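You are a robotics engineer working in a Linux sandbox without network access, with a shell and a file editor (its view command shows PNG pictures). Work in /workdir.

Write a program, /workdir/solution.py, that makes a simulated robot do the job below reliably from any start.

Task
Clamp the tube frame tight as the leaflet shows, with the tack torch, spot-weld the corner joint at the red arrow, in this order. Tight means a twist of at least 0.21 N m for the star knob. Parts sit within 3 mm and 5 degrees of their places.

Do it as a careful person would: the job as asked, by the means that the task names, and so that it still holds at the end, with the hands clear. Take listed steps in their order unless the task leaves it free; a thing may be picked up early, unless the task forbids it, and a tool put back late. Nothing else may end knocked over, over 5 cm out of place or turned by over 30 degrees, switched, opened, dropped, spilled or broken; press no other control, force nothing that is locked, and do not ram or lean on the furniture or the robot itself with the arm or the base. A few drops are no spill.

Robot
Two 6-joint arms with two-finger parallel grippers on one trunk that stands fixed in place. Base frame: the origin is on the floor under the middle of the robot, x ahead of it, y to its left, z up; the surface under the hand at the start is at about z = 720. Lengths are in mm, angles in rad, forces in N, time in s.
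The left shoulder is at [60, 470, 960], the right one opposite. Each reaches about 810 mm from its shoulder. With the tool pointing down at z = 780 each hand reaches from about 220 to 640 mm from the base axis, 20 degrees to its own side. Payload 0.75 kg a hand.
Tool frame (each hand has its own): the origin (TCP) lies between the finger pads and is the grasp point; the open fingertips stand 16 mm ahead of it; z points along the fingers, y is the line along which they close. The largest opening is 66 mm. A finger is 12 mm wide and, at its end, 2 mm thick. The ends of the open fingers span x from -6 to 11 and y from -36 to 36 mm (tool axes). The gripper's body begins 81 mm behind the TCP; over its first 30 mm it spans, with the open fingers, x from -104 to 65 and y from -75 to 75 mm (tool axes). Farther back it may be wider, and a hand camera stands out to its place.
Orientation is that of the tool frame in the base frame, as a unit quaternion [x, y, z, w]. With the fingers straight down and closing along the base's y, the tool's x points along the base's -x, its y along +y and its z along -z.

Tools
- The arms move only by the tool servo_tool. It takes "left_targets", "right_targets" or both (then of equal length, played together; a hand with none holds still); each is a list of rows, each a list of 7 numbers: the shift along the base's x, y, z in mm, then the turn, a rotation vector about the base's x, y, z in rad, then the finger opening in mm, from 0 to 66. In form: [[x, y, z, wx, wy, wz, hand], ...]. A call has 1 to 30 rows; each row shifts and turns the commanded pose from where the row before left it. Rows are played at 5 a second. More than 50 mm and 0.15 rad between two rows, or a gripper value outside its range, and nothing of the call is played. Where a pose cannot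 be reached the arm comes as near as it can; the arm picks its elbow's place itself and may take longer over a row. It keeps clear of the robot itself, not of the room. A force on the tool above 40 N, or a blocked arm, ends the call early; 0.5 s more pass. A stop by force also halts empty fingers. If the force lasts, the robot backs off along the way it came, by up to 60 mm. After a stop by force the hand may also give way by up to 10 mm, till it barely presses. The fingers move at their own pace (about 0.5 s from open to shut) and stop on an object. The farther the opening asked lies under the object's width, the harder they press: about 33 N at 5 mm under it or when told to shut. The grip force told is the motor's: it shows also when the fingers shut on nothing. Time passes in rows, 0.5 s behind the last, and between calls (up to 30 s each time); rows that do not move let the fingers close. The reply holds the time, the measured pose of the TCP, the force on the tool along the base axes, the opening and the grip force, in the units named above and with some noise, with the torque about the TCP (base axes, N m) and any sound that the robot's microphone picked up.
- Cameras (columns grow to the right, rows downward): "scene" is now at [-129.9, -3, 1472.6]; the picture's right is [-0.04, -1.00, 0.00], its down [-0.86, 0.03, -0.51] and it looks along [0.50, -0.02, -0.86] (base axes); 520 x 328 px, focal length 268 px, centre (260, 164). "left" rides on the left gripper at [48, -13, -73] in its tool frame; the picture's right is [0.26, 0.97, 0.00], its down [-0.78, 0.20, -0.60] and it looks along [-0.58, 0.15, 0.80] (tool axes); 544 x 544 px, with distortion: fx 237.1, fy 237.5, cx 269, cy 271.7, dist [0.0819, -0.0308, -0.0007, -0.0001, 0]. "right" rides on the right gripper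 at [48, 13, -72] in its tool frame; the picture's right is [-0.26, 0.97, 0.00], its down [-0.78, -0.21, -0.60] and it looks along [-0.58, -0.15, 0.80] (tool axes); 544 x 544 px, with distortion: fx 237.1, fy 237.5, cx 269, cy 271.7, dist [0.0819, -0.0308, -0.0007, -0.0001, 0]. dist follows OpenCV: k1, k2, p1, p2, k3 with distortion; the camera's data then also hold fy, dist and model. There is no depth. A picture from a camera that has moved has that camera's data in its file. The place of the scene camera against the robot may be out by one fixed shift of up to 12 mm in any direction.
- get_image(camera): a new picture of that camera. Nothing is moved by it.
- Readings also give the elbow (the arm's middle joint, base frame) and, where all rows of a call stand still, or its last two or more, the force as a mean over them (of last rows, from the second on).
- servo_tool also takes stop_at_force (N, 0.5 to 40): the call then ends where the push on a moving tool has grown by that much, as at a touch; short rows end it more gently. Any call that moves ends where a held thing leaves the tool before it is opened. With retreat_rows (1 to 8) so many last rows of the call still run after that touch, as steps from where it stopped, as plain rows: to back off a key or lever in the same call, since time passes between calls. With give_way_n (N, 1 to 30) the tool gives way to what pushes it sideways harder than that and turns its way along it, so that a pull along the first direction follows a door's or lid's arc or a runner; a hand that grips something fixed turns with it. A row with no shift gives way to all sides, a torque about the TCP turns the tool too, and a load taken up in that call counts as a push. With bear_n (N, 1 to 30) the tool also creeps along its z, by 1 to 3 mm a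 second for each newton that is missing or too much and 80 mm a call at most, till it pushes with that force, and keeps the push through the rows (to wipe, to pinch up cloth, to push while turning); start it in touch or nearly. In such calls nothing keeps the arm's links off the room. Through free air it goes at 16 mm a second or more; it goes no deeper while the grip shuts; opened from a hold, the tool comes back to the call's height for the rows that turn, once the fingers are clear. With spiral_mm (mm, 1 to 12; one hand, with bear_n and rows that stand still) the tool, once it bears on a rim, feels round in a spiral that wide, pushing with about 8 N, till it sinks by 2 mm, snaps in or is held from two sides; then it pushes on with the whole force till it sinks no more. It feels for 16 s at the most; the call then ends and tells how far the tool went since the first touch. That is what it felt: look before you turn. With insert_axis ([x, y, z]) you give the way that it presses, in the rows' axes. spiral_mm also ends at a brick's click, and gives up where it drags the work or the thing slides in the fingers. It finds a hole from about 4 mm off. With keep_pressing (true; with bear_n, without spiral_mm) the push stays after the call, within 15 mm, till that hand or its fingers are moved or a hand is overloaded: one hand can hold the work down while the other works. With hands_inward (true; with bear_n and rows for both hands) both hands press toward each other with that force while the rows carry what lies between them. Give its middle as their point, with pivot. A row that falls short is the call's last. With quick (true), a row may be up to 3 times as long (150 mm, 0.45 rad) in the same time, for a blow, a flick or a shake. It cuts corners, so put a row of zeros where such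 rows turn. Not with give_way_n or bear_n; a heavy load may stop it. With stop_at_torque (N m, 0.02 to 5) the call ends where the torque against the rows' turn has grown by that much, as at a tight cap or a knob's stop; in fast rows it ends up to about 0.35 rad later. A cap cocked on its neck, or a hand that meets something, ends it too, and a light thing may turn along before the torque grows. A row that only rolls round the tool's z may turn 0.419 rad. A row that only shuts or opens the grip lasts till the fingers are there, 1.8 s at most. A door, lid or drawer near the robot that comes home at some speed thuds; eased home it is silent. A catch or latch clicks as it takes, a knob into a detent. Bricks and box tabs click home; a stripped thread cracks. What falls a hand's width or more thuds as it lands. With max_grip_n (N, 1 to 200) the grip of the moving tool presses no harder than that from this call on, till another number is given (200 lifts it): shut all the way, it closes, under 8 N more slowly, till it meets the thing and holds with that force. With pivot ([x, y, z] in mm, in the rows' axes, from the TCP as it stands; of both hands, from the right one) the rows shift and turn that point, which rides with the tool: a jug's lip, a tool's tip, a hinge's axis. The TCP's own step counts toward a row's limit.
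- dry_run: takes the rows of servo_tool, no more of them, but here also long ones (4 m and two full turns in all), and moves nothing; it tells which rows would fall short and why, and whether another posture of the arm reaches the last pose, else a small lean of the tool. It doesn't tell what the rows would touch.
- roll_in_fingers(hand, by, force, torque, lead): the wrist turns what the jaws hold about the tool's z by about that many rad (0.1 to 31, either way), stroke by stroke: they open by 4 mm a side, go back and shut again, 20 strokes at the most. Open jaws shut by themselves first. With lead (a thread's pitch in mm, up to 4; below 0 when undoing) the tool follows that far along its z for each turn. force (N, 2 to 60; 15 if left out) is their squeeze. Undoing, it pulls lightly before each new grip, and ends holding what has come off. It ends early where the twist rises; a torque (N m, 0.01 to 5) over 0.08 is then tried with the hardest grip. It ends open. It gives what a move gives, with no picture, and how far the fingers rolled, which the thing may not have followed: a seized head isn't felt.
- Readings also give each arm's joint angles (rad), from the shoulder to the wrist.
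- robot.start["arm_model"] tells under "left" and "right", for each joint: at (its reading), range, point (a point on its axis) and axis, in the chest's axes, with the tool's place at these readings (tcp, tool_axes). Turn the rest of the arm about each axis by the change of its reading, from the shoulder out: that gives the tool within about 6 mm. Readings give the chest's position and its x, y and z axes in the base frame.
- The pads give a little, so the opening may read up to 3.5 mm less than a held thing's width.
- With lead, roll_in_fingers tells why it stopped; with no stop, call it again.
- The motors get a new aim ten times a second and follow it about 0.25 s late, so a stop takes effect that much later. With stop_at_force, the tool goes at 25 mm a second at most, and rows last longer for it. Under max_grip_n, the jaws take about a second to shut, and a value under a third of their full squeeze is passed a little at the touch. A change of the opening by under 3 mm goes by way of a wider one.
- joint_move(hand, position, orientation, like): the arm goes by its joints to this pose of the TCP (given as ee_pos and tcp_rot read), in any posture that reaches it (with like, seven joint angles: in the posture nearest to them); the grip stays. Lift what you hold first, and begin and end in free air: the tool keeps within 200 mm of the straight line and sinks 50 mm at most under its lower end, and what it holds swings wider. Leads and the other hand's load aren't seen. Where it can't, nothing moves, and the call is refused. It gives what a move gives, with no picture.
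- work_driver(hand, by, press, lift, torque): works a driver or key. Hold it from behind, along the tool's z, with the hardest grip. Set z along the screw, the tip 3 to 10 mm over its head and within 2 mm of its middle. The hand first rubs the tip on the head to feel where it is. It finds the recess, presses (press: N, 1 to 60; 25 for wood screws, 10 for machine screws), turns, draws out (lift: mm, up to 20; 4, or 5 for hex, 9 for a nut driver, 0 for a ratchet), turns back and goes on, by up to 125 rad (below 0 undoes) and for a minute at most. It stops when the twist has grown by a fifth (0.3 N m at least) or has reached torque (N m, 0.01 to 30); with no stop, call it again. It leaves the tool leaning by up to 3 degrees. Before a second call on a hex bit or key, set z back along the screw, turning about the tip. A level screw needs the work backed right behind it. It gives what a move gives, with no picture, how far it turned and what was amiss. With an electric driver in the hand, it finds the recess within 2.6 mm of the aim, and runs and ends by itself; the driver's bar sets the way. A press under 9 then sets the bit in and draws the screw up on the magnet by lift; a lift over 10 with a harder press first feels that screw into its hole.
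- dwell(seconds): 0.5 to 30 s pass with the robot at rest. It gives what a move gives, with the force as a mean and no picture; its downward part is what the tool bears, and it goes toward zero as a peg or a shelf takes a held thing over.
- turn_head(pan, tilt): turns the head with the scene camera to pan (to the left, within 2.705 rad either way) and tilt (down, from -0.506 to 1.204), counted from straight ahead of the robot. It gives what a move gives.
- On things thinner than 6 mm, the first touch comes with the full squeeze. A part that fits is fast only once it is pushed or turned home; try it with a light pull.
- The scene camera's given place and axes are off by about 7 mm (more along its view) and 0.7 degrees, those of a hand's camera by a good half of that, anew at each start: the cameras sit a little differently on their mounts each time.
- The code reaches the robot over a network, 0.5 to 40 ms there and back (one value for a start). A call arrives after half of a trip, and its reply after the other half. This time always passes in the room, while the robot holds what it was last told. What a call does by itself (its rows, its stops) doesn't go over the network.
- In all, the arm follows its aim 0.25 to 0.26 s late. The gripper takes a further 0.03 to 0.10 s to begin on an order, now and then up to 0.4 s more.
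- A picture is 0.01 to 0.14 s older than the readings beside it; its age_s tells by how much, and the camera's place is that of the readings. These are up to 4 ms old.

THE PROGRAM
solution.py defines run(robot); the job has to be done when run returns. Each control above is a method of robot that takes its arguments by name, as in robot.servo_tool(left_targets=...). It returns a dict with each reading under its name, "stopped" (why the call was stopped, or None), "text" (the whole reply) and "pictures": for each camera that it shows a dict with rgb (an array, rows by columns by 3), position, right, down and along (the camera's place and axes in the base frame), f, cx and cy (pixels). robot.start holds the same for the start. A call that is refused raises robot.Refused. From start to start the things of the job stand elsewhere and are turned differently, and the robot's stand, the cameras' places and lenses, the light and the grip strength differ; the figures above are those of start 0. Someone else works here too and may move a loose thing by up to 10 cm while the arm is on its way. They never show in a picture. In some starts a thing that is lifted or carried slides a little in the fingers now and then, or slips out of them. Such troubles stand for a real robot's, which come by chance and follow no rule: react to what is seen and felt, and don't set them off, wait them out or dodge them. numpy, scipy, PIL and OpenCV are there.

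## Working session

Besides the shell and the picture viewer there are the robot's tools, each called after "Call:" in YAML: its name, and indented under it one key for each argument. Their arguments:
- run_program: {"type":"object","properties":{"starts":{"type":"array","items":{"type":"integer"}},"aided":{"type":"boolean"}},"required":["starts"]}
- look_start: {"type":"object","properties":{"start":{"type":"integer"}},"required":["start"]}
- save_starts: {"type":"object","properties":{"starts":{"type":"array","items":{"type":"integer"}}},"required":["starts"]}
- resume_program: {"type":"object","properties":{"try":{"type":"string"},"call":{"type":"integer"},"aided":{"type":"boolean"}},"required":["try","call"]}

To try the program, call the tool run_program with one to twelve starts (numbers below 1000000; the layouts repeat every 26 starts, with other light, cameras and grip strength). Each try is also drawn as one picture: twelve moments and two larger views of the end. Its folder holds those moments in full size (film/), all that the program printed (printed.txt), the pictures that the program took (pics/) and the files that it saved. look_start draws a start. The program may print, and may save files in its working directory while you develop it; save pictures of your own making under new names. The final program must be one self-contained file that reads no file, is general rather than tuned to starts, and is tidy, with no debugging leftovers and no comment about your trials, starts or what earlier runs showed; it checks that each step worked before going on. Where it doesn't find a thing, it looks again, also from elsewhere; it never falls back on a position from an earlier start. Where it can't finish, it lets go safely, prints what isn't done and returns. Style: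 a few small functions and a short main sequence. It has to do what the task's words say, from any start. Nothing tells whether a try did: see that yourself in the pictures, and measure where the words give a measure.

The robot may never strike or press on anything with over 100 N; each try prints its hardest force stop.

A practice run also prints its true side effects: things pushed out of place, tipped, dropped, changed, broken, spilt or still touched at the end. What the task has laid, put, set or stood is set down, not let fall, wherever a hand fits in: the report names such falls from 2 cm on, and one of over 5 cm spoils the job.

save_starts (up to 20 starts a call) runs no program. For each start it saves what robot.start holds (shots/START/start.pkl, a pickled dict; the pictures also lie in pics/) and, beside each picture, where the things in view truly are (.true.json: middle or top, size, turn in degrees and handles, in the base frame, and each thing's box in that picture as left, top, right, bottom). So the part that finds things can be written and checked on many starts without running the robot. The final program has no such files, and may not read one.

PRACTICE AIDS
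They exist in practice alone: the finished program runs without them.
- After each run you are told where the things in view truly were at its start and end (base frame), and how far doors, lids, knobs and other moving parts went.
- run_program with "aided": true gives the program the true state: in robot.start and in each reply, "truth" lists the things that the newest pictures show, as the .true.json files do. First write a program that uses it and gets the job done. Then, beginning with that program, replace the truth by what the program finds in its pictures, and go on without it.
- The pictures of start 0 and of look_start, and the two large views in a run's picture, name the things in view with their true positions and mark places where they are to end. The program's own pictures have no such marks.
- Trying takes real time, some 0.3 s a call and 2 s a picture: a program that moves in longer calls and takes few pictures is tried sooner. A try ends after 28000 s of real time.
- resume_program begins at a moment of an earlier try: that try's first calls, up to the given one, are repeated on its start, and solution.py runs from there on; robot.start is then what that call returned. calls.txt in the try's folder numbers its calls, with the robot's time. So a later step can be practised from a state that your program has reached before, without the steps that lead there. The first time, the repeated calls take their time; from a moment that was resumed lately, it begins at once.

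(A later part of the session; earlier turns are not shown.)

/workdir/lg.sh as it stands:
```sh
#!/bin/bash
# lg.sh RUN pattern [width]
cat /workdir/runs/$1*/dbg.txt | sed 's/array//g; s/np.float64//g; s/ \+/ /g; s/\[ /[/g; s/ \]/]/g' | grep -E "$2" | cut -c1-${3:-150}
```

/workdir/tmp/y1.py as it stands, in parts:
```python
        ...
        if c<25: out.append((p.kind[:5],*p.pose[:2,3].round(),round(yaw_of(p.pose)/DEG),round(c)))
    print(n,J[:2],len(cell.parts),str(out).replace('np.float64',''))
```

Call:
run_program:
  starts: [323,312,313,401,427,397,399,405,407,410,414,415]
  aided: true

```text
start 323: the program ran to its end; ended at 1374 s after 764 calls; force stops 0; side effects: none; picture: runs/068_start323/film.png
truly, at the start (base frame, mm): long tube middle [515.0, 222.0, 730.0], turned 179.0 degrees; long tube middle [439.0, 288.0, 730.0], turned -1.0 degrees; cross tube middle [329.0, 325.0, 730.0], turned 0.0 degrees; cross tube middle [575.0, 329.0, 730.0], turned -1.0 degrees; cross tube middle [346.0, 384.0, 730.0], turned 4.0 degrees; cross tube middle [594.0, 385.0, 730.0], turned 2.0 degrees; short tube middle [310.0, -250.0, 730.0], turned 135.0 degrees; short tube middle [308.0, -362.0, 730.0], turned -170.0 degrees; short tube middle [416.0, -245.0, 730.0], turned 3.0 degrees; short tube middle [417.0, -306.0, 730.0], turned -10.0 degrees; short tube middle [610.0, -105.0, 730.0], turned -3.0 degrees; short tube middle [586.0, -219.0, 730.0], turned 100.0 degrees; clamp bar middle [470.0, 476.0, 725.0], turned 7.0 degrees; star knob middle [416.0, -378.0, 730.0], turned 30.0 degrees; star knob middle [343.0, -426.0, 730.0], turned 106.0 degrees; tack torch middle [447.0, -430.0, 800.0], turned 180.0 degrees
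truly, at the end (base frame, mm): long tube middle [325.0, -10.0, 742.0], turned 90.0 degrees; long tube middle [505.0, -10.0, 742.0], turned 90.0 degrees; cross tube middle [415.0, -160.0, 742.0], turned -180.0 degrees; cross tube middle [414.0, 140.0, 742.0], turned 0.0 degrees; cross tube middle [415.0, -60.0, 742.0], turned -180.0 degrees; cross tube middle [416.0, 40.0, 742.0], turned 180.0 degrees; short tube middle [380.0, -111.0, 742.0], turned -90.0 degrees; short tube middle [380.0, -9.0, 742.0], turned -90.0 degrees; short tube middle [380.0, 90.0, 742.0], turned -90.0 degrees; short tube middle [450.0, -9.0, 742.0], turned -90.0 degrees; short tube middle [450.0, 91.0, 742.0], turned 90.0 degrees; short tube middle [450.0, -111.0, 742.0], turned 90.0 degrees; clamp bar middle [414.0, -9.0, 757.0], turned 90.0 degrees; star knob middle [415.0, 90.0, 772.0], turned 113.0 degrees; star knob middle [415.0, -110.0, 772.0], turned 130.0 degrees; tack torch middle [449.0, -430.0, 800.0], turned 180.0 degrees
Looking again: the long tube is not where it was.
The knob is tight at 0.32 N m.
The knob is tight at 0.36 N m.
real 1106 s

start 312: the program ran to its end; ended at 1402 s after 801 calls; force stops 2, the hardest at 40 N; side effects: none; picture: runs/068_start312/film.png
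truly, at the start (base frame, mm): long tube middle [479.0, 152.0, 730.0], turned 0.0 degrees; long tube middle [469.0, 204.0, 730.0], turned 4.0 degrees; cross tube middle [406.0, 263.0, 730.0], turned 4.0 degrees; cross tube middle [585.0, 275.0, 730.0], turned 0.0 degrees; cross tube middle [447.0, 366.0, 730.0], turned 3.0 degrees; cross tube middle [661.0, 390.0, 730.0], turned 83.0 degrees; short tube middle [334.0, -269.0, 730.0], turned 1.0 degrees; short tube middle [342.0, -353.0, 730.0], turned 107.0 degrees; short tube middle [473.0, -289.0, 730.0], turned 14.0 degrees; short tube middle [441.0, -355.0, 730.0], turned 2.0 degrees; short tube middle [663.0, -249.0, 730.0], turned 25.0 degrees; short tube middle [603.0, -348.0, 730.0], turned -128.0 degrees; clamp bar middle [434.0, 453.0, 725.0], turned 15.0 degrees; star knob middle [410.0, -424.0, 730.0], turned -166.0 degrees; star knob middle [384.0, -504.0, 730.0], turned 120.0 degrees; tack torch middle [498.0, -480.0, 800.0], turned -180.0 degrees
truly, at the end (base frame, mm): long tube middle [375.0, -60.0, 742.0], turned 90.0 degrees; long tube middle [555.0, -60.0, 742.0], turned -90.0 degrees; cross tube middle [466.0, -210.0, 742.0], turned -180.0 degrees; cross tube middle [466.0, 91.0, 742.0], turned 0.0 degrees; cross tube middle [466.0, -110.0, 742.0], turned -180.0 degrees; cross tube middle [466.0, -9.0, 742.0], turned 0.0 degrees; short tube middle [430.0, -161.0, 742.0], turned 90.0 degrees; short tube middle [430.0, -59.0, 742.0], turned 90.0 degrees; short tube middle [500.0, 40.0, 742.0], turned -90.0 degrees; short tube middle [500.0, -161.0, 742.0], turned -90.0 degrees; short tube middle [430.0, 40.0, 742.0], turned 90.0 degrees; short tube middle [500.0, -60.0, 742.0], turned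 -90.0 degrees; clamp bar middle [465.0, -60.0, 757.0], turned 90.0 degrees; star knob middle [465.0, 40.0, 772.0], turned -117.0 degrees; star knob middle [465.0, -160.0, 772.0], turned -124.0 degrees; tack torch middle [500.0, -480.0, 800.0], turned 180.0 degrees
Looking again: the short tube slipped out.
The knob is tight at 0.43 N m.
The knob is tight at 0.34 N m.
real 1118 s

start 313: the program ran to its end; ended at 1498 s after 811 calls; force stops 1, the hardest at 40 N; side effects: none; picture: runs/068_start313/film.png
truly, at the start (base frame, mm): long tube middle [450.0, 229.0, 730.0], turned 2.0 degrees; long tube middle [428.0, 274.0, 730.0], turned 0.0 degrees; cross tube middle [337.0, 326.0, 730.0], turned 4.0 degrees; cross tube middle [610.0, 323.0, 730.0], turned -7.0 degrees; cross tube middle [348.0, 381.0, 730.0], turned 6.0 degrees; cross tube middle [535.0, 375.0, 730.0], turned 0.0 degrees; short tube middle [325.0, -265.0, 730.0], turned -20.0 degrees; short tube middle [334.0, -401.0, 730.0], turned 177.0 degrees; short tube middle [427.0, -265.0, 730.0], turned -13.0 degrees; short tube middle [336.0, -335.0, 730.0], turned 150.0 degrees; short tube middle [623.0, -135.0, 730.0], turned -10.0 degrees; short tube middle [651.0, -263.0, 730.0], turned 109.0 degrees; clamp bar middle [510.0, 449.0, 725.0], turned -7.0 degrees; star knob middle [262.0, -103.0, 730.0], turned -55.0 degrees; star knob middle [343.0, -493.0, 730.0], turned -118.0 degrees; tack torch middle [447.0, -430.0, 800.0], turned 180.0 degrees
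truly, at the end (base frame, mm): long tube middle [325.0, -10.0, 742.0], turned -90.0 degrees; long tube middle [505.0, -10.0, 742.0], turned 90.0 degrees; cross tube middle [416.0, -160.0, 742.0], turned -180.0 degrees; cross tube middle [416.0, -60.0, 742.0], turned 0.0 degrees; cross tube middle [416.0, 140.0, 742.0], turned 0.0 degrees; cross tube middle [416.0, 40.0, 742.0], turned 0.0 degrees; short tube middle [450.0, -110.0, 742.0], turned -90.0 degrees; short tube middle [355.0, -151.0, 762.0], turned -13.0 degrees; short tube middle [380.0, 90.0, 742.0], turned -90.0 degrees; short tube middle [380.0, -109.0, 742.0], turned 90.0 degrees; short tube middle [450.0, 91.0, 742.0], turned 90.0 degrees; short tube middle [450.0, -9.0, 742.0], turned 90.0 degrees; clamp bar middle [510.0, 449.0, 725.0], turned -7.0 degrees; star knob middle [262.0, -103.0, 730.0], turned -55.0 degrees; star knob middle [343.0, -493.0, 730.0], turned -118.0 degrees; tack torch middle [447.0, -430.0, 800.0], turned 180.0 degrees
Looking again: the fingers did not get down to the short tube.
Looking again: the short tube slipped out.
Looking again: the short tube is not where it was.
Looking again: no short tube is within reach.
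Looking again: no short tube is within reach.
Looking again: no short tube is within reach.
Looking again: the short tube is not where it was.
Looking again: no short tube is within reach.
Looking again: no short tube is within reach.
Looking again: the short tube is not where it was.
Looking again: no short tube is within reach.
Stopped, as too many troubles. Not done: lay tubes, lay bar, tighten knobs, tack joint
real 1330 s

start 401: the program ran to its end; ended at 1550 s after 871 calls; force stops 0; side effects: fr short1 on the floor; picture: runs/068_start401/film.png
truly, at the start (base frame, mm): long tube middle [515.0, 222.0, 730.0], turned 179.0 degrees; long tube middle [439.0, 288.0, 730.0], turned -1.0 degrees; cross tube middle [329.0, 325.0, 730.0], turned 0.0 degrees; cross tube middle [575.0, 329.0, 730.0], turned -1.0 degrees; cross tube middle [346.0, 384.0, 730.0], turned 4.0 degrees; cross tube middle [594.0, 385.0, 730.0], turned 2.0 degrees; short tube middle [310.0, -250.0, 730.0], turned 135.0 degrees; short tube middle [308.0, -362.0, 730.0], turned -170.0 degrees; short tube middle [416.0, -245.0, 730.0], turned 3.0 degrees; short tube middle [417.0, -306.0, 730.0], turned -10.0 degrees; short tube middle [610.0, -105.0, 730.0], turned -3.0 degrees; short tube middle [586.0, -219.0, 730.0], turned 100.0 degrees; clamp bar middle [470.0, 476.0, 725.0], turned 7.0 degrees; star knob middle [416.0, -378.0, 730.0], turned 30.0 degrees; star knob middle [343.0, -426.0, 730.0], turned 106.0 degrees; tack torch middle [447.0, -430.0, 800.0], turned 180.0 degrees
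truly, at the end (base frame, mm): long tube middle [325.0, -10.0, 742.0], turned 90.0 degrees; long tube middle [505.0, -10.0, 742.0], turned 90.0 degrees; cross tube middle [415.0, -160.0, 742.0], turned -180.0 degrees; cross tube middle [416.0, 140.0, 742.0], turned 0.0 degrees; cross tube middle [414.0, -60.0, 742.0], turned 180.0 degrees; cross tube middle [416.0, 40.0, 742.0], turned -180.0 degrees; short tube middle [380.0, -111.0, 742.0], turned -90.0 degrees; short tube middle [380.0, 91.0, 742.0], turned -90.0 degrees; short tube middle [450.0, -9.0, 742.0], turned -90.0 degrees; short tube middle [450.0, 91.0, 742.0], turned 90.0 degrees; short tube middle [450.0, -111.0, 742.0], turned 90.0 degrees; clamp bar middle [470.0, 476.0, 725.0], turned 7.0 degrees; star knob middle [416.0, -378.0, 730.0], turned 30.0 degrees; star knob middle [343.0, -426.0, 730.0], turned 106.0 degrees; tack torch middle [447.0, -430.0, 800.0], turned 180.0 degrees; frame jig middle [415.0, -10.0, 746.0], turned -90.0 degrees
Looking again: the long tube slipped out.
Looking again: the long tube is not in its seat.
Looking again: the long tube is not where it was.
Looking again: the short tube slipped out.
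Looking again: no short tube is within reach.
Looking again: no short tube is within reach.
Looking again: no short tube is within reach.
Looking again: no short tube is within reach.
Looking again: no short tube is within reach.
Looking again: no short tube is within reach.
Looking again: no short tube is within reach.
Looking again: the short tube is not where it was.
Looking again: no short tube is within reach.
Stopped, as too many troubles. Not done: lay tubes, lay bar, tighten knobs, tack joint
real 1428 s

start 427: the program ran to its end; ended at 1567 s after 926 calls; force stops 1, the hardest at 40 N; side effects: none; picture: runs/068_start427/film.png
truly, at the start (base frame, mm): long tube middle [515.0, 222.0, 730.0], turned 179.0 degrees; long tube middle [439.0, 288.0, 730.0], turned -1.0 degrees; cross tube middle [329.0, 325.0, 730.0], turned 0.0 degrees; cross tube middle [575.0, 329.0, 730.0], turned -1.0 degrees; cross tube middle [346.0, 384.0, 730.0], turned 4.0 degrees; cross tube middle [594.0, 385.0, 730.0], turned 2.0 degrees; short tube middle [310.0, -250.0, 730.0], turned 135.0 degrees; short tube middle [308.0, -362.0, 730.0], turned -170.0 degrees; short tube middle [416.0, -245.0, 730.0], turned 3.0 degrees; short tube middle [417.0, -306.0, 730.0], turned -10.0 degrees; short tube middle [610.0, -105.0, 730.0], turned -3.0 degrees; short tube middle [586.0, -219.0, 730.0], turned 100.0 degrees; clamp bar middle [470.0, 476.0, 725.0], turned 7.0 degrees; star knob middle [416.0, -378.0, 730.0], turned 30.0 degrees; star knob middle [343.0, -426.0, 730.0], turned 106.0 degrees; tack torch middle [447.0, -430.0, 800.0], turned 180.0 degrees
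truly, at the end (base frame, mm): long tube middle [325.0, -10.0, 742.0], turned 90.0 degrees; long tube middle [505.0, -10.0, 742.0], turned 90.0 degrees; cross tube middle [415.0, -160.0, 742.0], turned -180.0 degrees; cross tube middle [415.0, 140.0, 742.0], turned 0.0 degrees; cross tube middle [415.0, -60.0, 742.0], turned -180.0 degrees; cross tube middle [414.0, 40.0, 742.0], turned -180.0 degrees; short tube middle [380.0, -111.0, 742.0], turned -90.0 degrees; short tube middle [380.0, -10.0, 742.0], turned -90.0 degrees; short tube middle [380.0, 91.0, 742.0], turned -90.0 degrees; short tube middle [450.0, -9.0, 742.0], turned -90.0 degrees; short tube middle [450.0, 91.0, 742.0], turned 90.0 degrees; short tube middle [450.0, -111.0, 742.0], turned 90.0 degrees; clamp bar middle [415.0, -10.0, 757.0], turned 90.0 degrees; star knob middle [415.0, 90.0, 772.0], turned 107.0 degrees; star knob middle [357.0, -550.0, 733.0], turned 39.0 degrees; tack torch middle [447.0, -430.0, 800.0], turned 180.0 degrees
The knob is tight at 0.38 N m.
Looking again: the fingers missed the star knob.
Looking again: no star knob is within reach.
Looking again: no star knob is within reach.
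Looking again: no star knob is within reach.
Looking again: no star knob is within reach.
Looking again: no star knob is within reach.
Looking again: no star knob is within reach.
Looking again: no star knob is within reach.
Looking again: no star knob is within reach.
Looking again: no star knob is within reach.
Stopped, as too many troubles. Not done: tighten knobs, tack joint
real 1285 s

start 397: the program ran to its end; ended at 1616 s after 853 calls; force stops 1, the hardest at 40 N; side effects: none; picture: runs/068_start397/film.png
truly, at the start (base frame, mm): long tube middle [600.0, 211.0, 730.0], turned -173.0 degrees; long tube middle [548.0, 281.0, 730.0], turned 2.0 degrees; cross tube middle [420.0, 337.0, 730.0], turned -2.0 degrees; cross tube middle [621.0, 335.0, 730.0], turned 3.0 degrees; cross tube middle [427.0, 394.0, 730.0], turned -2.0 degrees; cross tube middle [650.0, 377.0, 730.0], turned -1.0 degrees; short tube middle [386.0, -216.0, 730.0], turned -4.0 degrees; short tube middle [427.0, -274.0, 730.0], turned -9.0 degrees; short tube middle [533.0, -259.0, 730.0], turned 175.0 degrees; short tube middle [490.0, -339.0, 730.0], turned 152.0 degrees; short tube middle [685.0, -232.0, 730.0], turned -28.0 degrees; short tube middle [639.0, -333.0, 730.0], turned -28.0 degrees; clamp bar middle [588.0, 503.0, 725.0], turned -156.0 degrees; star knob middle [454.0, -415.0, 730.0], turned -165.0 degrees; star knob middle [384.0, -366.0, 730.0], turned -161.0 degrees; tack torch middle [548.0, -430.0, 800.0], turned -180.0 degrees
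truly, at the end (base frame, mm): long tube middle [425.0, -10.0, 742.0], turned 90.0 degrees; long tube middle [605.0, -10.0, 742.0], turned -90.0 degrees; cross tube middle [516.0, -160.0, 742.0], turned -180.0 degrees; cross tube middle [515.0, 141.0, 742.0], turned 0.0 degrees; cross tube middle [516.0, 41.0, 742.0], turned 0.0 degrees; cross tube middle [514.0, -60.0, 742.0], turned 0.0 degrees; short tube middle [550.0, 91.0, 742.0], turned -90.0 degrees; short tube middle [480.0, -111.0, 742.0], turned -90.0 degrees; short tube middle [480.0, 91.0, 742.0], turned 90.0 degrees; short tube middle [480.0, -9.0, 742.0], turned -90.0 degrees; short tube middle [550.0, -111.0, 742.0], turned 90.0 degrees; short tube middle [550.0, -10.0, 742.0], turned 90.0 degrees; clamp bar middle [514.0, -9.0, 757.0], turned 90.0 degrees; star knob middle [515.0, -110.0, 772.0], turned 88.0 degrees; star knob middle [515.0, 90.0, 772.0], turned -71.0 degrees; tack torch middle [546.0, -430.0, 800.0], turned 180.0 degrees
The knob is tight at 0.41 N m.
The knob is tight at 0.34 N m.
real 1284 s

start 399: the program ran to its end; ended at 1572 s after 877 calls; force stops 1, the hardest at 40 N; side effects: none; picture: runs/068_start399/film.png
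truly, at the start (base frame, mm): long tube middle [508.0, 164.0, 730.0], turned 1.0 degrees; long tube middle [533.0, 214.0, 730.0], turned -3.0 degrees; cross tube middle [429.0, 267.0, 730.0], turned 3.0 degrees; cross tube middle [658.0, 269.0, 730.0], turned 0.0 degrees; cross tube middle [446.0, 329.0, 730.0], turned -4.0 degrees; cross tube middle [634.0, 329.0, 730.0], turned 11.0 degrees; short tube middle [354.0, -167.0, 730.0], turned 86.0 degrees; short tube middle [410.0, -345.0, 730.0], turned 0.0 degrees; short tube middle [533.0, -293.0, 730.0], turned 0.0 degrees; short tube middle [442.0, -408.0, 730.0], turned 52.0 degrees; short tube middle [693.0, -269.0, 730.0], turned 22.0 degrees; short tube middle [621.0, -386.0, 730.0], turned 7.0 degrees; clamp bar middle [587.0, 415.0, 725.0], turned 9.0 degrees; star knob middle [521.0, -372.0, 730.0], turned -69.0 degrees; star knob middle [462.0, -492.0, 730.0], turned -112.0 degrees; tack torch middle [547.0, -480.0, 800.0], turned 180.0 degrees
truly, at the end (base frame, mm): long tube middle [425.0, -60.0, 742.0], turned -90.0 degrees; long tube middle [605.0, -60.0, 742.0], turned 90.0 degrees; cross tube middle [516.0, -210.0, 742.0], turned -180.0 degrees; cross tube middle [515.0, 90.0, 742.0], turned 0.0 degrees; cross tube middle [516.0, -110.0, 742.0], turned -180.0 degrees; cross tube middle [516.0, -10.0, 742.0], turned 0.0 degrees; short tube middle [550.0, 40.0, 742.0], turned 90.0 degrees; short tube middle [480.0, -161.0, 742.0], turned -90.0 degrees; short tube middle [480.0, 41.0, 742.0], turned 90.0 degrees; short tube middle [480.0, -59.0, 742.0], turned -90.0 degrees; short tube middle [550.0, -161.0, 742.0], turned 90.0 degrees; short tube middle [550.0, -60.0, 742.0], turned 90.0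 degrees; clamp bar middle [515.0, -59.0, 757.0], turned -90.0 degrees; star knob middle [515.0, 40.0, 772.0], turned 72.0 degrees; star knob middle [515.0, -160.0, 772.0], turned -127.0 degrees; tack torch middle [549.0, -480.0, 800.0], turned 180.0 degrees
Looking again: the cross tube is not where it was.
Looking again: the clamp bar is not in its seat.
The knob is tight at 0.47 N m.
The knob is tight at 0.47 N m.
real 1214 s

start 405: the program ran to its end; ended at 1710 s after 950 calls; force stops 0; side effects: none; picture: runs/068_start405/film.png
truly, at the start (base frame, mm): long tube middle [522.0, 156.0, 730.0], turned -4.0 degrees; long tube middle [540.0, 213.0, 730.0], turned 1.0 degrees; cross tube middle [448.0, 266.0, 730.0], turned -4.0 degrees; cross tube middle [632.0, 271.0, 730.0], turned 2.0 degrees; cross tube middle [450.0, 322.0, 730.0], turned 3.0 degrees; cross tube middle [636.0, 321.0, 730.0], turned 4.0 degrees; short tube middle [414.0, -344.0, 730.0], turned -120.0 degrees; short tube middle [358.0, -367.0, 730.0], turned 88.0 degrees; short tube middle [583.0, -260.0, 730.0], turned 0.0 degrees; short tube middle [393.0, -264.0, 730.0], turned -11.0 degrees; short tube middle [730.0, -281.0, 730.0], turned 13.0 degrees; short tube middle [597.0, -328.0, 730.0], turned 31.0 degrees; clamp bar middle [514.0, 425.0, 725.0], turned -15.0 degrees; star knob middle [499.0, -292.0, 730.0], turned 2.0 degrees; star knob middle [525.0, -559.0, 730.0], turned -43.0 degrees; tack torch middle [547.0, -480.0, 800.0], turned 180.0 degrees
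truly, at the end (base frame, mm): long tube middle [425.0, -60.0, 742.0], turned -90.0 degrees; long tube middle [605.0, -60.0, 742.0], turned -90.0 degrees; cross tube middle [515.0, -210.0, 742.0], turned -180.0 degrees; cross tube middle [515.0, 90.0, 742.0], turned 0.0 degrees; cross tube middle [516.0, -110.0, 742.0], turned 0.0 degrees; cross tube middle [516.0, -10.0, 742.0], turned 0.0 degrees; short tube middle [480.0, -161.0, 742.0], turned 90.0 degrees; short tube middle [480.0, -59.0, 742.0], turned -90.0 degrees; short tube middle [480.0, 41.0, 742.0], turned 90.0 degrees; short tube middle [550.0, 40.0, 742.0], turned 90.0 degrees; short tube middle [550.0, -59.0, 742.0], turned 90.0 degrees; short tube middle [550.0, -161.0, 742.0], turned 90.0 degrees; clamp bar middle [514.0, -61.0, 757.0], turned -90.0 degrees; star knob middle [515.0, 40.0, 772.0], turned 113.0 degrees; star knob middle [515.0, -160.0, 772.0], turned 141.0 degrees; tack torch middle [547.0, -479.0, 800.0], turned 180.0 degrees
Looking again: the short tube slipped out.
The knob is tight at 0.43 N m.
The knob is tight at 0.40 N m.
real 1411 s

start 407: the program ran to its end; ended at 1923 s after 1082 calls; force stops 2, the hardest at 40 N; side effects: none; picture: runs/068_start407/film.png
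truly, at the start (base frame, mm): long tube middle [517.0, 115.0, 730.0], turned -8.0 degrees; long tube middle [520.0, 181.0, 730.0], turned 0.0 degrees; cross tube middle [445.0, 225.0, 730.0], turned 0.0 degrees; cross tube middle [666.0, 231.0, 730.0], turned -7.0 degrees; cross tube middle [460.0, 273.0, 730.0], turned 0.0 degrees; cross tube middle [635.0, 275.0, 730.0], turned 0.0 degrees; short tube middle [418.0, -358.0, 730.0], turned -29.0 degrees; short tube middle [422.0, -439.0, 730.0], turned -176.0 degrees; short tube middle [532.0, -330.0, 730.0], turned -10.0 degrees; short tube middle [542.0, -387.0, 730.0], turned -9.0 degrees; short tube middle [694.0, -353.0, 730.0], turned -71.0 degrees; short tube middle [641.0, -459.0, 730.0], turned 73.0 degrees; clamp bar middle [616.0, 379.0, 725.0], turned 165.0 degrees; star knob middle [492.0, -624.0, 730.0], turned -93.0 degrees; tack torch middle [547.0, -530.0, 800.0], turned 180.0 degrees; frame jig middle [515.0, -110.0, 746.0], turned -90.0 degrees
truly, at the end (base frame, mm): long tube middle [425.0, -110.0, 742.0], turned -90.0 degrees; long tube middle [605.0, -110.0, 742.0], turned -90.0 degrees; cross tube middle [516.0, -260.0, 742.0], turned -180.0 degrees; cross tube middle [516.0, -160.0, 742.0], turned -180.0 degrees; cross tube middle [514.0, 40.0, 742.0], turned 0.0 degrees; cross tube middle [515.0, -60.0, 742.0], turned 0.0 degrees; short tube middle [480.0, -9.0, 742.0], turned -90.0 degrees; short tube middle [480.0, -211.0, 742.0], turned -90.0 degrees; short tube middle [550.0, -9.0, 742.0], turned 90.0 degrees; short tube middle [550.0, -211.0, 742.0], turned -90.0 degrees; short tube middle [550.0, -110.0, 742.0], turned 90.0 degrees; short tube middle [480.0, -111.0, 742.0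], turned -90.0 degrees; clamp bar middle [514.0, -110.0, 757.0], turned 90.0 degrees; star knob middle [515.0, -210.0, 772.0], turned -63.0 degrees; star knob middle [515.0, -10.0, 772.0], turned -109.0 degrees; tack torch middle [549.0, -531.0, 800.0], turned -180.0 degrees
The knob is tight at 0.42 N m.
Looking again: no star knob is within reach.
Looking again: the star knob is not where it was.
Looking again: no star knob is within reach.
Looking again: no star knob is within reach.
The knob is tight at 0.40 N m.
real 1530 s

start 410: the program ran to its end; ended at 1818 s after 1221 calls; force stops 0; side effects: none; picture: runs/068_start410/film.png
truly, at the start (base frame, mm): long tube middle [474.0, 130.0, 730.0], turned -3.0 degrees; long tube middle [503.0, 184.0, 730.0], turned 2.0 degrees; cross tube middle [395.0, 225.0, 730.0], turned 0.0 degrees; cross tube middle [584.0, 234.0, 730.0], turned 2.0 degrees; cross tube middle [399.0, 280.0, 730.0], turned -4.0 degrees; cross tube middle [574.0, 280.0, 730.0], turned -3.0 degrees; short tube middle [286.0, -354.0, 730.0], turned -93.0 degrees; short tube middle [372.0, -342.0, 730.0], turned -126.0 degrees; short tube middle [468.0, -323.0, 730.0], turned 0.0 degrees; short tube middle [558.0, -413.0, 730.0], turned 6.0 degrees; short tube middle [613.0, -244.0, 730.0], turned 91.0 degrees; short tube middle [594.0, -357.0, 730.0], turned -174.0 degrees; clamp bar middle [498.0, 342.0, 725.0], turned 5.0 degrees; star knob middle [348.0, -537.0, 730.0], turned -159.0 degrees; star knob middle [409.0, -434.0, 730.0], turned -39.0 degrees; tack torch middle [497.0, -530.0, 800.0], turned 180.0 degrees
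truly, at the end (base frame, mm): long tube middle [375.0, -110.0, 742.0], turned -90.0 degrees; long tube middle [555.0, -110.0, 742.0], turned 90.0 degrees; cross tube middle [466.0, -260.0, 742.0], turned -180.0 degrees; cross tube middle [466.0, 40.0, 742.0], turned 0.0 degrees; cross tube middle [465.0, -160.0, 742.0], turned 0.0 degrees; cross tube middle [464.0, -60.0, 742.0], turned -180.0 degrees; short tube middle [430.0, -110.0, 742.0], turned -90.0 degrees; short tube middle [430.0, -210.0, 742.0], turned 90.0 degrees; short tube middle [500.0, -9.0, 742.0], turned -90.0 degrees; short tube middle [500.0, -109.0, 742.0], turned -90.0 degrees; short tube middle [430.0, -9.0, 742.0], turned 90.0 degrees; short tube middle [500.0, -210.0, 742.0], turned -90.0 degrees; clamp bar middle [466.0, -109.0, 757.0], turned -90.0 degrees; star knob middle [465.0, -210.0, 772.0], turned -7.0 degrees; star knob middle [465.0, -10.0, 772.0], turned 21.0 degrees; tack torch middle [496.0, -529.0, 800.0], turned 180.0 degrees
The knob is tight at 0.29 N m.
The knob is tight at 0.36 N m.
Looking again: no bead shows on the joint.
real 1514 s

start 414: the program ran to its end; ended at 1747 s after 1006 calls; force stops 3, the hardest at 40 N; side effects: none; picture: runs/068_start414/film.png
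truly, at the start (base frame, mm): long tube middle [465.0, 250.0, 730.0], turned -176.0 degrees; long tube middle [453.0, 320.0, 730.0], turned 1.0 degrees; cross tube middle [386.0, 374.0, 730.0], turned 11.0 degrees; cross tube middle [595.0, 380.0, 730.0], turned -7.0 degrees; cross tube middle [379.0, 429.0, 730.0], turned -1.0 degrees; cross tube middle [572.0, 435.0, 730.0], turned 1.0 degrees; short tube middle [345.0, -236.0, 730.0], turned -118.0 degrees; short tube middle [435.0, -233.0, 730.0], turned 0.0 degrees; short tube middle [464.0, -182.0, 730.0], turned 1.0 degrees; short tube middle [475.0, -305.0, 730.0], turned 72.0 degrees; short tube middle [644.0, -189.0, 730.0], turned 25.0 degrees; short tube middle [590.0, -288.0, 730.0], turned -4.0 degrees; clamp bar middle [526.0, 496.0, 725.0], turned -5.0 degrees; star knob middle [357.0, -424.0, 730.0], turned -3.0 degrees; star knob middle [382.0, -319.0, 730.0], turned -15.0 degrees; tack torch middle [497.0, -380.0, 800.0], turned 180.0 degrees
truly, at the end (base frame, mm): long tube middle [375.0, 40.0, 742.0], turned 90.0 degrees; long tube middle [555.0, 40.0, 742.0], turned 90.0 degrees; cross tube middle [466.0, -110.0, 742.0], turned 180.0 degrees; cross tube middle [466.0, 190.0, 742.0], turned 0.0 degrees; cross tube middle [465.0, -10.0, 742.0], turned 180.0 degrees; cross tube middle [464.0, 90.0, 742.0], turned 0.0 degrees; short tube middle [430.0, -61.0, 742.0], turned 90.0 degrees; short tube middle [430.0, 140.0, 742.0], turned -90.0 degrees; short tube middle [500.0, 140.0, 742.0], turned 90.0 degrees; short tube middle [430.0, 40.0, 742.0], turned -90.0 degrees; short tube middle [500.0, -61.0, 742.0], turned 90.0 degrees; short tube middle [500.0, 40.0, 742.0], turned 90.0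 degrees; clamp bar middle [464.0, 40.0, 757.0], turned 90.0 degrees; star knob middle [465.0, -60.0, 772.0], turned 37.0 degrees; star knob middle [465.0, 140.0, 772.0], turned -163.0 degrees; tack torch middle [498.0, -381.0, 800.0], turned 180.0 degrees
Looking again: the long tube is not in its seat.
Looking again: the long tube is not where it was.
Looking again: the long tube slipped out.
Looking again: the cross tube is not where it was.
The knob is tight at 0.39 N m.
The knob is tight at 0.38 N m.
real 1404 s

start 415: the program ran to its end; ended at 1507 s after 838 calls; force stops 1, the hardest at 40 N; side effects: none; picture: runs/068_start415/film.png
truly, at the start (base frame, mm): long tube middle [510.0, 158.0, 730.0], turned 1.0 degrees; long tube middle [505.0, 215.0, 730.0], turned 7.0 degrees; cross tube middle [377.0, 288.0, 730.0], turned -1.0 degrees; cross tube middle [604.0, 277.0, 730.0], turned -2.0 degrees; cross tube middle [404.0, 325.0, 730.0], turned -1.0 degrees; cross tube middle [668.0, 341.0, 730.0], turned 13.0 degrees; short tube middle [333.0, -284.0, 730.0], turned -156.0 degrees; short tube middle [369.0, -341.0, 730.0], turned -1.0 degrees; short tube middle [484.0, -291.0, 730.0], turned -178.0 degrees; short tube middle [486.0, -350.0, 730.0], turned 149.0 degrees; short tube middle [648.0, -282.0, 730.0], turned -3.0 degrees; short tube middle [564.0, -368.0, 730.0], turned 90.0 degrees; clamp bar middle [454.0, 415.0, 725.0], turned 7.0 degrees; star knob middle [340.0, -397.0, 730.0], turned -32.0 degrees; star knob middle [410.0, -529.0, 730.0], turned 83.0 degrees; tack torch middle [497.0, -480.0, 800.0], turned 180.0 degrees
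truly, at the end (base frame, mm): long tube middle [375.0, -60.0, 742.0], turned -90.0 degrees; long tube middle [555.0, -60.0, 742.0], turned -90.0 degrees; cross tube middle [465.0, -210.0, 742.0], turned 180.0 degrees; cross tube middle [464.0, 90.0, 742.0], turned 0.0 degrees; cross tube middle [466.0, -110.0, 742.0], turned -180.0 degrees; cross tube middle [466.0, -10.0, 742.0], turned 0.0 degrees; short tube middle [430.0, 41.0, 742.0], turned 90.0 degrees; short tube middle [430.0, -161.0, 742.0], turned 90.0 degrees; short tube middle [500.0, 40.0, 742.0], turned 90.0 degrees; short tube middle [500.0, -161.0, 742.0], turned 90.0 degrees; short tube middle [500.0, -60.0, 742.0], turned 90.0 degrees; short tube middle [430.0, -59.0, 742.0], turned 90.0 degrees; clamp bar middle [465.0, -60.0, 757.0], turned 90.0 degrees; star knob middle [465.0, 40.0, 772.0], turned 32.0 degrees; star knob middle [465.0, -160.0, 772.0], turned -163.0 degrees; tack torch middle [498.0, -480.0, 800.0], turned -180.0 degrees
Looking again: the cross tube had to be pushed clear.
Looking again: the fingers did not get down to the cross tube.
The knob is tight at 0.35 N m.
Looking again: the fingers did not get down to the star knob.
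The knob is tight at 0.34 N m.
real 1223 s
```

```bash
cd /workdir; ./lg.sh 068_start313 "LEG|AGAIN|survey|found|take |gripped|SHOVE|cut short|refind" 210 | tail -62 | head -48
```

```text
[295 476s] refind short tube [0.7 0.67 0.67 -0.06 0.64] (81, 81, 16, 8) [-0.17 -0.23 -0. -0. 0. 0.03] T-err [0.5 0.05 -0.] yaw -0.2 tilt 0/0.0
[298 479s] gripped 18.9 [-1.43 0.03 0.66] 32.4
[318 507s] LEG short tube [-35. -100.] from [-79. -325. -2.] right s 12.0 lean -10.0 cost [3.84 0.28 3.3] True
[321 521s] refind short tube [1. 0.97 0.97 0.64 0.94] (81, 81, 16, 16) [-1.02 -0.09 -0. 0. 0. -0.05] T-err [1.03 -0.38 -0.] yaw 0.4 tilt 0/0.0
[321 521s] take ((0.3), ([0., 0., 28.]), None)
[323 524s] refind short tube [0.7 0.67 0.67 0.64 0.64] (44, 44, 16, 8) [1.76 0.46 -0. 0. -0. 0.11] T-err [-0.73 0.09 -0.] yaw 0.5 tilt 0/0.0
[326 527s] gripped 18.9 [0.04 -1.14 -0.4] 31.9
[356 568s] LEG short tube [35. 0.] from [237. -252. -2.] right s 0.0 lean -10.0 cost [8. 6.36 1.55] True
[359 579s] refind short tube [1. 0.97 0.97 0.94 0.94] (81, 81, 16, 15) [1.39 0.64 0. -0. 0. 1.69] T-err [0.25 1.9 0.] yaw 0.4 tilt 0/0.0
[359 579s] take ((6.4), ([0., 0., 28.]), None)
[361 581s] refind short tube [0.7 0.67 0.67 0.64 0.64] (54, 54, 16, 8) [-1.62 0.52 -0. -0. -0. -0.16] T-err [0.29 0.2 -0.] yaw 0.2 tilt 0/0.0
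[369 589s] AGAIN the fingers did not get down to the short tube
[371 594s] survey [('tac', 61, -420, 90, -1), ('cla', 97, 459, -7, 173), ('sho', -81, -392, -2, -3), ('sho', 237, -252, -2, 108), ('sta', -73, -483, -2, 0), ('sta', -153, -94, -2, 0)]
[371 594s] LEG short tube [35. 0.] from [237. -252. -2.] right s 0.0 lean -10.0 cost [8.01 6.38 1.55] True
[373 600s] refind short tube [1. 0.97 0.97 0.94 0.94] (81, 81, 16, 14) [1.65 0.6 0. -0. 0. 1.25] T-err [0.11 2.13 0.] yaw 0.3 tilt 0/0.0
[373 600s] take ((6.4), ([0., 0., 28.]), None)
[375 602s] refind short tube [0.7 0.67 0.06 0.64 0.2] (54, 54, 16, 3) [-2.35 0.46 -0. -0. -0. -0.07] T-err [0.46 -0.24 -0.] yaw 0.3 tilt 0/0.0
[383 610s] gripped 18.9 [-0.01 0.1 1.42] 32.3
[404 636s] LEG short tube [-35. 0.] from [-81. -392. -2.] right s -32.0 lean 12.0 cost [17.17 7.09 0.43] [-28. 0. 17.8]
[406 651s] refind short tube [1. 0.97 0.97 0.17 0.35] (81, 72, 24, 7) [-0.76 0.62 -0. -0. 0. -0.17] T-err [-0.66 -0.03 -0.] yaw -0.2 tilt 0/0.0
[406 651s] take ((6.7), ([0., 0., 28.]), None)
[408 654s] refind short tube [1. 0.97 0.97 0.17 0.67] (51, 48, 23, 12) [0.27 0.05 -0. 0. 0. 0.02] T-err [-0.39 0.01 -0.] yaw -0.1 tilt 0/0.0
[411 657s] gripped 18.9 [-1.48 1.31 0.37] 32.6
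[414 662s] cut short right stopped in row 13 (right hand): the force on the tool passed its limit at 40 N (the readings are from after the stop); the commanded pose is now the measured one t: 661.7
[414 662s] AGAIN the short tube slipped out
[422 675s] found 2 short tube [-60.78 -140.68 29.23] 0.94 False False T-err [-0.78 0.32 -0.77] yaw -0.8 tilt 0/0.8
[467 766s] found 2 short tube [-36.96 -229.01 -0.33] 1.82 False False T-err [23.04 -88.01 -30.33] yaw -7.9 tilt 0/2.4
[467 766s] found 2 short tube [-45.32 -195.05 11.37] 1.71 False False T-err [14.68 -54.05 -18.63] yaw -8.1 tilt 0/2.6
[467 766s] found 2 short tube [-60.31 -134.16 32.06] 1.23 False False T-err [-0.31 6.84 2.06] yaw -8.0 tilt 0/2.3
[467 766s] survey [('tac', 61, -420, 90, -1), ('cla', 96, 459, -7, 173), ('sta', -73, -483, -2, 0), ('sta', -153, -94, -2, 0), ('sho', -37, -229, 0, 159)]
[467 766s] LEG short tube [-35. 0.] from [-37. -229. -0.] right s 0.0 lean 0.0 cost [1.45 0.17 1.19] True
[470 778s] refind short tube [0. -0.03 -0.03 -0.06 -0.06] (34, 34, 8, 8) [-0.07 0. -1.67 0.05 2.39 0.] T-err [23.04 -88.01 -32.] yaw -7.9 tilt 0/0.0
[470 778s] AGAIN the short tube is not where it was
[480 796s] found 2 short tube [310.3 8.44 -5.94] 1.38 False False T-err [275.3 7.44 -15.94] yaw -88.4 tilt 0/1.6
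[480 796s] survey [('tac', 61, -420, 90, -1), ('cla', 96, 459, -7, 173), ('sta', -73, -483, -2, 0), ('sta', -153, -94, -2, 0), ('sho', 310, 8, -6, 2)]
[480 796s] AGAIN no short tube is within reach
[514 871s] found 2 short tube [305.19 4.44 -4.34] 1.39 False False T-err [270.19 3.44 -14.34] yaw -89.5 tilt 0/2.3
[514 871s] survey [('tac', 61, -420, 90, -1), ('cla', 96, 459, -7, 173), ('sta', -73, -483, -2, 0), ('sta', -153, -94, -2, 0), ('sho', 305, 4, -4, 0)]
[514 871s] AGAIN no short tube is within reach
[585 1018s] survey [('tac', 61, -420, 90, -1), ('cla', 96, 459, -7, 173), ('sta', -73, -483, -2, 0), ('sta', -153, -94, -2, 0)]
[585 1018s] AGAIN no short tube is within reach
[631 1110s] found 2 short tube [-61.67 -140.48 29.06] 0.94 False False T-err [-1.67 0.52 -0.94] yaw -0.8 tilt 0/1.1
[646 1147s] found 2 short tube [-32.74 -234.59 -0.2] 1.73 False False T-err [27.26 -93.59 -30.2] yaw -8.1 tilt 0/1.7
[646 1147s] found 2 short tube [-62.5 -134.81 31.36] 1.14 False False T-err [-2.5 6.19 1.36] yaw -1.6 tilt 0/0.2
[646 1147s] survey [('tac', 61, -420, 90, -1), ('cla', 97, 459, -7, 173), ('sta', -73, -483, -2, 0), ('sta', -153, -94, -2, 0), ('sho', -33, -235, 0, 159)]
[646 1147s] LEG short tube [-35. 0.] from [-33. -235. -0.] right s 0.0 lean 0.0 cost [1.45 0.17 1.19] True
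[649 1158s] refind short tube [0. -0.03 -0.03 -0.06 -0.06 -0.3] (28, 28, 8, 8) [-0.05 0. -1.8 0.03 1.65 0.] T-err [27.26 -93.59 -32.] yaw -8.1 tilt 0/0.0
[649 1158s] AGAIN the short tube is not where it was
```

```bash
cd /workdir && n=$(grep -n "AGAIN the short tube slipped" runs/068_start401/dbg.txt | head -1 | cut -d: -f1); sed -n "$((n-14)),$((n+6))p" runs/068_start401/dbg.txt | sed 's/array//g; s/np.float64//g; s/ \+/ /g' | cut -c1-220; echo; n=$(grep -n "AGAIN the fingers missed" runs/068_start427/dbg.txt | head -1 | cut -d: -f1); sed -n "$((n-16)),$((n+12))p" runs/068_start427/dbg.txt | sed 's/array//g; s/np.float64//g; s/ \+/ /g' | cut -c1-220
```

```text
[453 715s] wiggle [ 1.19 0.35 -0.79 1.19 0.26 -0.43]
[454 716s] press [ 0.08 0.97 -0.48 0.08 0.85 -0.46]
[455 716s] watch 0 1 0.84 (28, 27, 0, 0) [ 0. -0. -0.02 0. -0.29 0. ] T-err [ 0.32 -0.74 -0.25] yaw -0.1 tilt 0/0.2
[455 716s] in? [-0.27 0.35 -0.18 -0.27 0.22 -0.32]
[462 724s] check 0.84 (100, 100, 0, 0) [-0.01 -0.12 0.88 -0.01 -0.08 0.76] T-err [-0.1 -1. 0.82] yaw 0.0 tilt 0/0.1
[462 724s] CHECKPOINT 462 t 723.6
[462 724s] LEG short tube [-35. 0.] from [-108. -353. -2.] right s -12.0 lean 0.0 cost [1.65 0.19 1.19] True
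[464 732s] refind short tube [0.98 0.95 0.95 0.35 0.41] (81, 78, 24, 8) [ 0.12 1.76 -0. 0. 0. 0.41] T-err [-0.91 0.65 -0. ] yaw 0.4 tilt 0/0.0
[464 732s] take ((0.2), ([ 0., 0., 28.]), None)
[466 734s] refind short tube [0.98 0.49 0.95 0.46 0.41] (54, 52, 24, 8) [ 0.01 -0.13 -0. -0. 0. -0.11] T-err [-0.87 0.52 -0. ] yaw 0.3 tilt 0/0.0
[469 737s] gripped 18.9 [-2.97 0.33 -0.31] 33.1
[471 739s] watch 0 1 1.0 (24, 24, 14, 14) [ 0.56 0.08 -0.19 -0. 0.61 -0.33] T-err [-0.25 -0.02 -0.32] yaw 0.1 tilt 0/0.6
[472 741s] SOUND heard: thud, thud
[472 741s] cut short right stopped in row 9 (right hand): the held thing left the tool; the commanded pose is now the measured one t: 741.2
[472 741s] AGAIN the short tube slipped out
[480 752s] found 2 short tube [309.28 -0.19 -5.44] 1.41 False False T-err [274.28 -1.19 -15.44] yaw 89.9 tilt 0/3.7
[480 752s] survey [('tac', 62, -421, 90, -1), ('cla', 56, 487, -7, 7), ('sta', 0, -367, -2, 0), ('sta', -72, -416, -2, 0), ('sho', 309, 0, -5, 0)]
[480 752s] AGAIN no short tube is within reach
[551 899s] survey [('tac', 62, -421, 90, -1), ('cla', 56, 487, -7, 7), ('sta', 0, -367, -2, 0), ('sta', -72, -416, -2, 0)]
[551 899s] AGAIN no short tube is within reach
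[577 948s] found 2 short tube [311.87 19.95 -2.76] 1.33 False False T-err [276.87 18.95 -12.76] yaw -45.5 tilt 0/2.0

[553 950s] twist 0.1 30.4 0.3 [(122.0, 40.0)]
[555 954s] TURN left lean 0.0 half 29.999999999999996
[557 962s] refind star knob [ 0.84 0.81 0.81 -0.06 -0.06] (24, 24, 0, 0) [-0.49 0.24 0. 0. -0. -0. ] T-err [-0.18 0.52 0. ] yaw 13.0 tilt 0/0.0
[563 970s] regrip 31.3 [ 0.39 -0.24 -0.71]
[564 971s] twist 0.18 31.3 0.1 [(118.0, 40.0)]
[565 972s] twist 0.23 31.3 0.1 [(113.0, 40.0)]
[566 972s] twist 0.25 31.3 0.3 [(109.0, 40.0)]
[567 973s] twist 0.17 31.0 0.2 [(108.0, 40.0)]
[568 974s] twist 0.16 30.7 0.4 [(108.0, 40.0)]
[569 975s] twist 0.38 30.4 0.6 [(107.0, 40.0)]
[571 977s] CHECKPOINT 571 t 977.2
[571 977s] LEG star knob [ 0. -100.] from [ -73. -414. -2.] right s 0.0 lean 47.0 cost [23.89 3.03 0.48] [-58. -50. 30.]
[574 994s] refind star knob [ 0.84 0.81 0.81 -0.06 -0.06] (24, 21, 0, 0) [ 1.38 1.57 -0. -0. -0. -0. ] T-err [ 0.38 3.57 -0. ] yaw 74.0 tilt 0/0.0
[574 994s] take ((2.4), ([ 0. , 40.96, 13.37]), None)
[576 996s] refind star knob [ 0.71 0.55 0.55 -0.06 -0.06] (24, 14, 0, 0) [ 0.43 3.85 -0. 0. 0. 0. ] T-err [ 0.81 7.43 -0. ] yaw 74.0 tilt 0/0.0
[579 999s] gripped 0.0 [0.11 0.05 0.04] 25.8
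[581 1002s] AGAIN the fingers missed the star knob
[621 1066s] survey [('tac', 62, -420, 90, -1)]
[621 1066s] AGAIN no star knob is within reach
[660 1135s] survey [('tac', 62, -420, 90, -1)]
[660 1135s] AGAIN no star knob is within reach
[697 1190s] survey [('tac', 62, -420, 90, -1)]
[697 1190s] AGAIN no star knob is within reach
[734 1247s] survey [('tac', 62, -420, 90, -1)]
[734 1247s] AGAIN no star knob is within reach
[773 1314s] survey [('tac', 62, -420, 90, -1)]
[773 1314s] AGAIN no star knob is within reach
[810 1371s] survey [('tac', 62, -420, 90, -1)]
[810 1371s] AGAIN no star knob is within reach
```

```bash
cd /workdir && cat show.py tmp/fin.py tmp/v2.py tmp/tl.py; ls runs/068_start427/pics | sed -n '1,2000p' | grep png | awk -F_ '$1>=570 && $1<=600' | tr '\n' ' '; echo;  ls runs/068_start313/pics | grep png | awk -F_ '$1>=404 && $1<=430' | tr '\n' ' '
```

```text
"""show.py run n1 n2 ... : hand pictures with the model (as it was before the fit) drawn in"""
import sys; sys.path.insert(0,'/workdir')
from ld import *
def looks(run):
    log,ex=pickle.load(open(run+'/log.pkl','rb')); return log,{n:e for n,e in ex if e['kind']=='look'}
def hidden(pic,e):
    for side in (-1, 1):
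        points = apply(inv(e['mount']), finger(side, e['width']+.7))
        for near in (points[:len(points) // 2], points[len(points) // 3:]):
            cv2.fillConvexPoly(pic.hidden, cv2.convexHull(pic.pixels(near[near[:, 2] > 5]).round().astype(np.int32)), 1.0)
    pic.hidden = cv2.dilate(pic.hidden, np.ones((3, 3)))
def getpic(run,n,L):
    p=load(run,n)
    if n in L: p.pose=L[n]['cam']; hidden(p,L[n])
    return p
def draw(p,parts,k=1.,mask=True,gamma=.8):
    im=(255*(cv2.resize(p.rgb,None,fx=k,fy=k,interpolation=cv2.INTER_CUBIC).clip(0,255)/255)**gamma).astype(np.uint8)
    for kind,pose in parts:
        pt=Part(kind,pose); a,b,c=pt.half
        if kind=='star knob': e=np.array([(r*np.cos(t),r*np.sin(t),c) for t in np.arange(0,6.28,.2) for r in (4,16)])
        else: e=box_edges(pt,apply(inv(pose),p.pose[:3,3]))[0][:,0]
        X=apply(inv(p.pose)@pose,e); X=X[X[:,2]>10]
        for u,v in (p.pixels(X)+.5)*k-.5:
            if 0<=u<im.shape[1]-1 and 0<=v<im.shape[0]-1: im[int(round(v)),int(round(u))]=(255,0,255) if kind!='clamp bar' else (0,255,0)
    if mask:
        cs,_=cv2.findContours(cv2.resize(p.hidden,None,fx=k,fy=k,interpolation=0).astype(np.uint8),cv2.RETR_LIST,cv2.CHAIN_APPROX_NONE); cv2.drawContours(im,cs,-1,(0,120,0),1)
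    return im[::-1,::-1].copy()
if __name__=='__main__':
    a=sys.argv[1:]; k=1.;cols=3
    if a[0].startswith('-'): k,cols=map(float,a.pop(0)[1:].split(',')); cols=int(cols)
    run=glob.glob(f'/workdir/runs/{int(a[0]):03d}_start{a[0].split(":")[1]}' if ':' in a[0] and 0 else (f'/workdir/runs/{int(a[0].split(":")[0]):03d}_start'+(a[0].split(':')[1] if ':' in a[0] else '*')))[0]
    log,L=looks(run); ims=[]
    for n in map(int,a[1:]):
        p=getpic(run,n,L); im=draw(p,L[n]['parts'] if n in L else [],k)
        if p.rgb.shape[0]!=p.rgb.shape[1]: im=im[::-1,::-1].copy()
        cv2.putText(im,str(n),(4,16),0,.6,(255,255,0),2); ims.append(im)
    save('a.png',tile(ims,cols))
"""fin.py RUN n... : tile raw pictures of a run;  fin.py -b RUNprefix : bead crops from the last hand picture"""
import sys, glob, os, json, cv2, numpy as np
def tile(ims, c):
    h, w = max(i.shape[0] for i in ims), max(i.shape[1] for i in ims)
    ims = [np.pad(i, ((0, h - i.shape[0]), (0, w - i.shape[1]), (0, 0))) for i in ims]
    ims += [np.zeros_like(ims[0])] * (-len(ims) % c)
    return np.vstack([np.hstack(ims[i:i + c]) for i in range(0, len(ims), c)])
def num(f): return int(os.path.basename(f).split('_')[0])
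if sys.argv[1] == '-b':
    ims = []
    for run in sorted(r for a in sys.argv[2:] for r in glob.glob(f'/workdir/runs/{a}*')):
        f = sorted(glob.glob(run + '/pics/*_right.png'), key=num)[-1]
        im = cv2.imread(f)[150:390, 150:390]
        im = cv2.resize(im, None, fx=1.5, fy=1.5, interpolation=cv2.INTER_CUBIC)
        cv2.putText(im, os.path.basename(run), (4, 16), 0, .5, (0, 255, 255), 1); ims.append(im)
    cv2.imwrite('/workdir/tmp/a.png', tile(ims, 4))
else:
    ims = []
    for n in sys.argv[2:]:
        f = [f for f in glob.glob(f'/workdir/runs/{sys.argv[1]}*/pics/*.png') if num(f) == int(n)][0]
        im = cv2.imread(f); cv2.putText(im, os.path.basename(f), (4, 16), 0, .5, (0, 255, 255), 1); ims.append(im)
    cv2.imwrite('/workdir/tmp/a.png', tile(ims, 3))
import sys,pickle,glob; sys.path.insert(0,'/workdir')
import numpy as np
np.set_printoptions(precision=1,suppress=True,linewidth=200)
run=glob.glob('/workdir/runs/'+sys.argv[1]+'*')[0]
log,_=pickle.load(open(run+'/log.pkl','rb'))
for n,name,kw,r in log:
    if int(sys.argv[2])<=n<=int(sys.argv[3]) and name!='get_image':
        side='left' if 'left_targets' in kw or kw.get('hand')=='left' else 'right'
        rows=np.array(kw.get(side+'_targets',[[0]*7]))
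        print(n,name[:5],side[0],len(rows),'sum',rows[:,:3].sum(0),'pos',np.array(r[side+'_ee_pos']),'F',np.array(r[side+'_ft_force']),'w',r[side+'_grip_width'],'q',np.round(r[side+'_joint angles'],3)[[0,1,3,4,5,6]].tolist(),r['stopped'] or '')
import sys,pickle,glob,numpy as np
run=glob.glob('/workdir/runs/'+sys.argv[1])[0]; name=sys.argv[2]; a,b=int(sys.argv[3]),int(sys.argv[4])
log,ex=pickle.load(open(run+'/log.pkl','rb')); last=None
J=np.array(list(map(float,sys.argv[5].split(',')))+[732])
for n,nm,kw,rep in log:
    if a<=n<=b and rep.get('truth'):
        c=sorted((tuple((np.array(t['centre'])-J).round().astype(int).tolist()),t['yaw'],t.get('tilt')) for t in rep['truth'] if t['name']==name)
        if c!=last: print(n,nm,c)
        last=c

413_scene.png 415_right.png 417_right.png 427_right.png 429_right.png 
```

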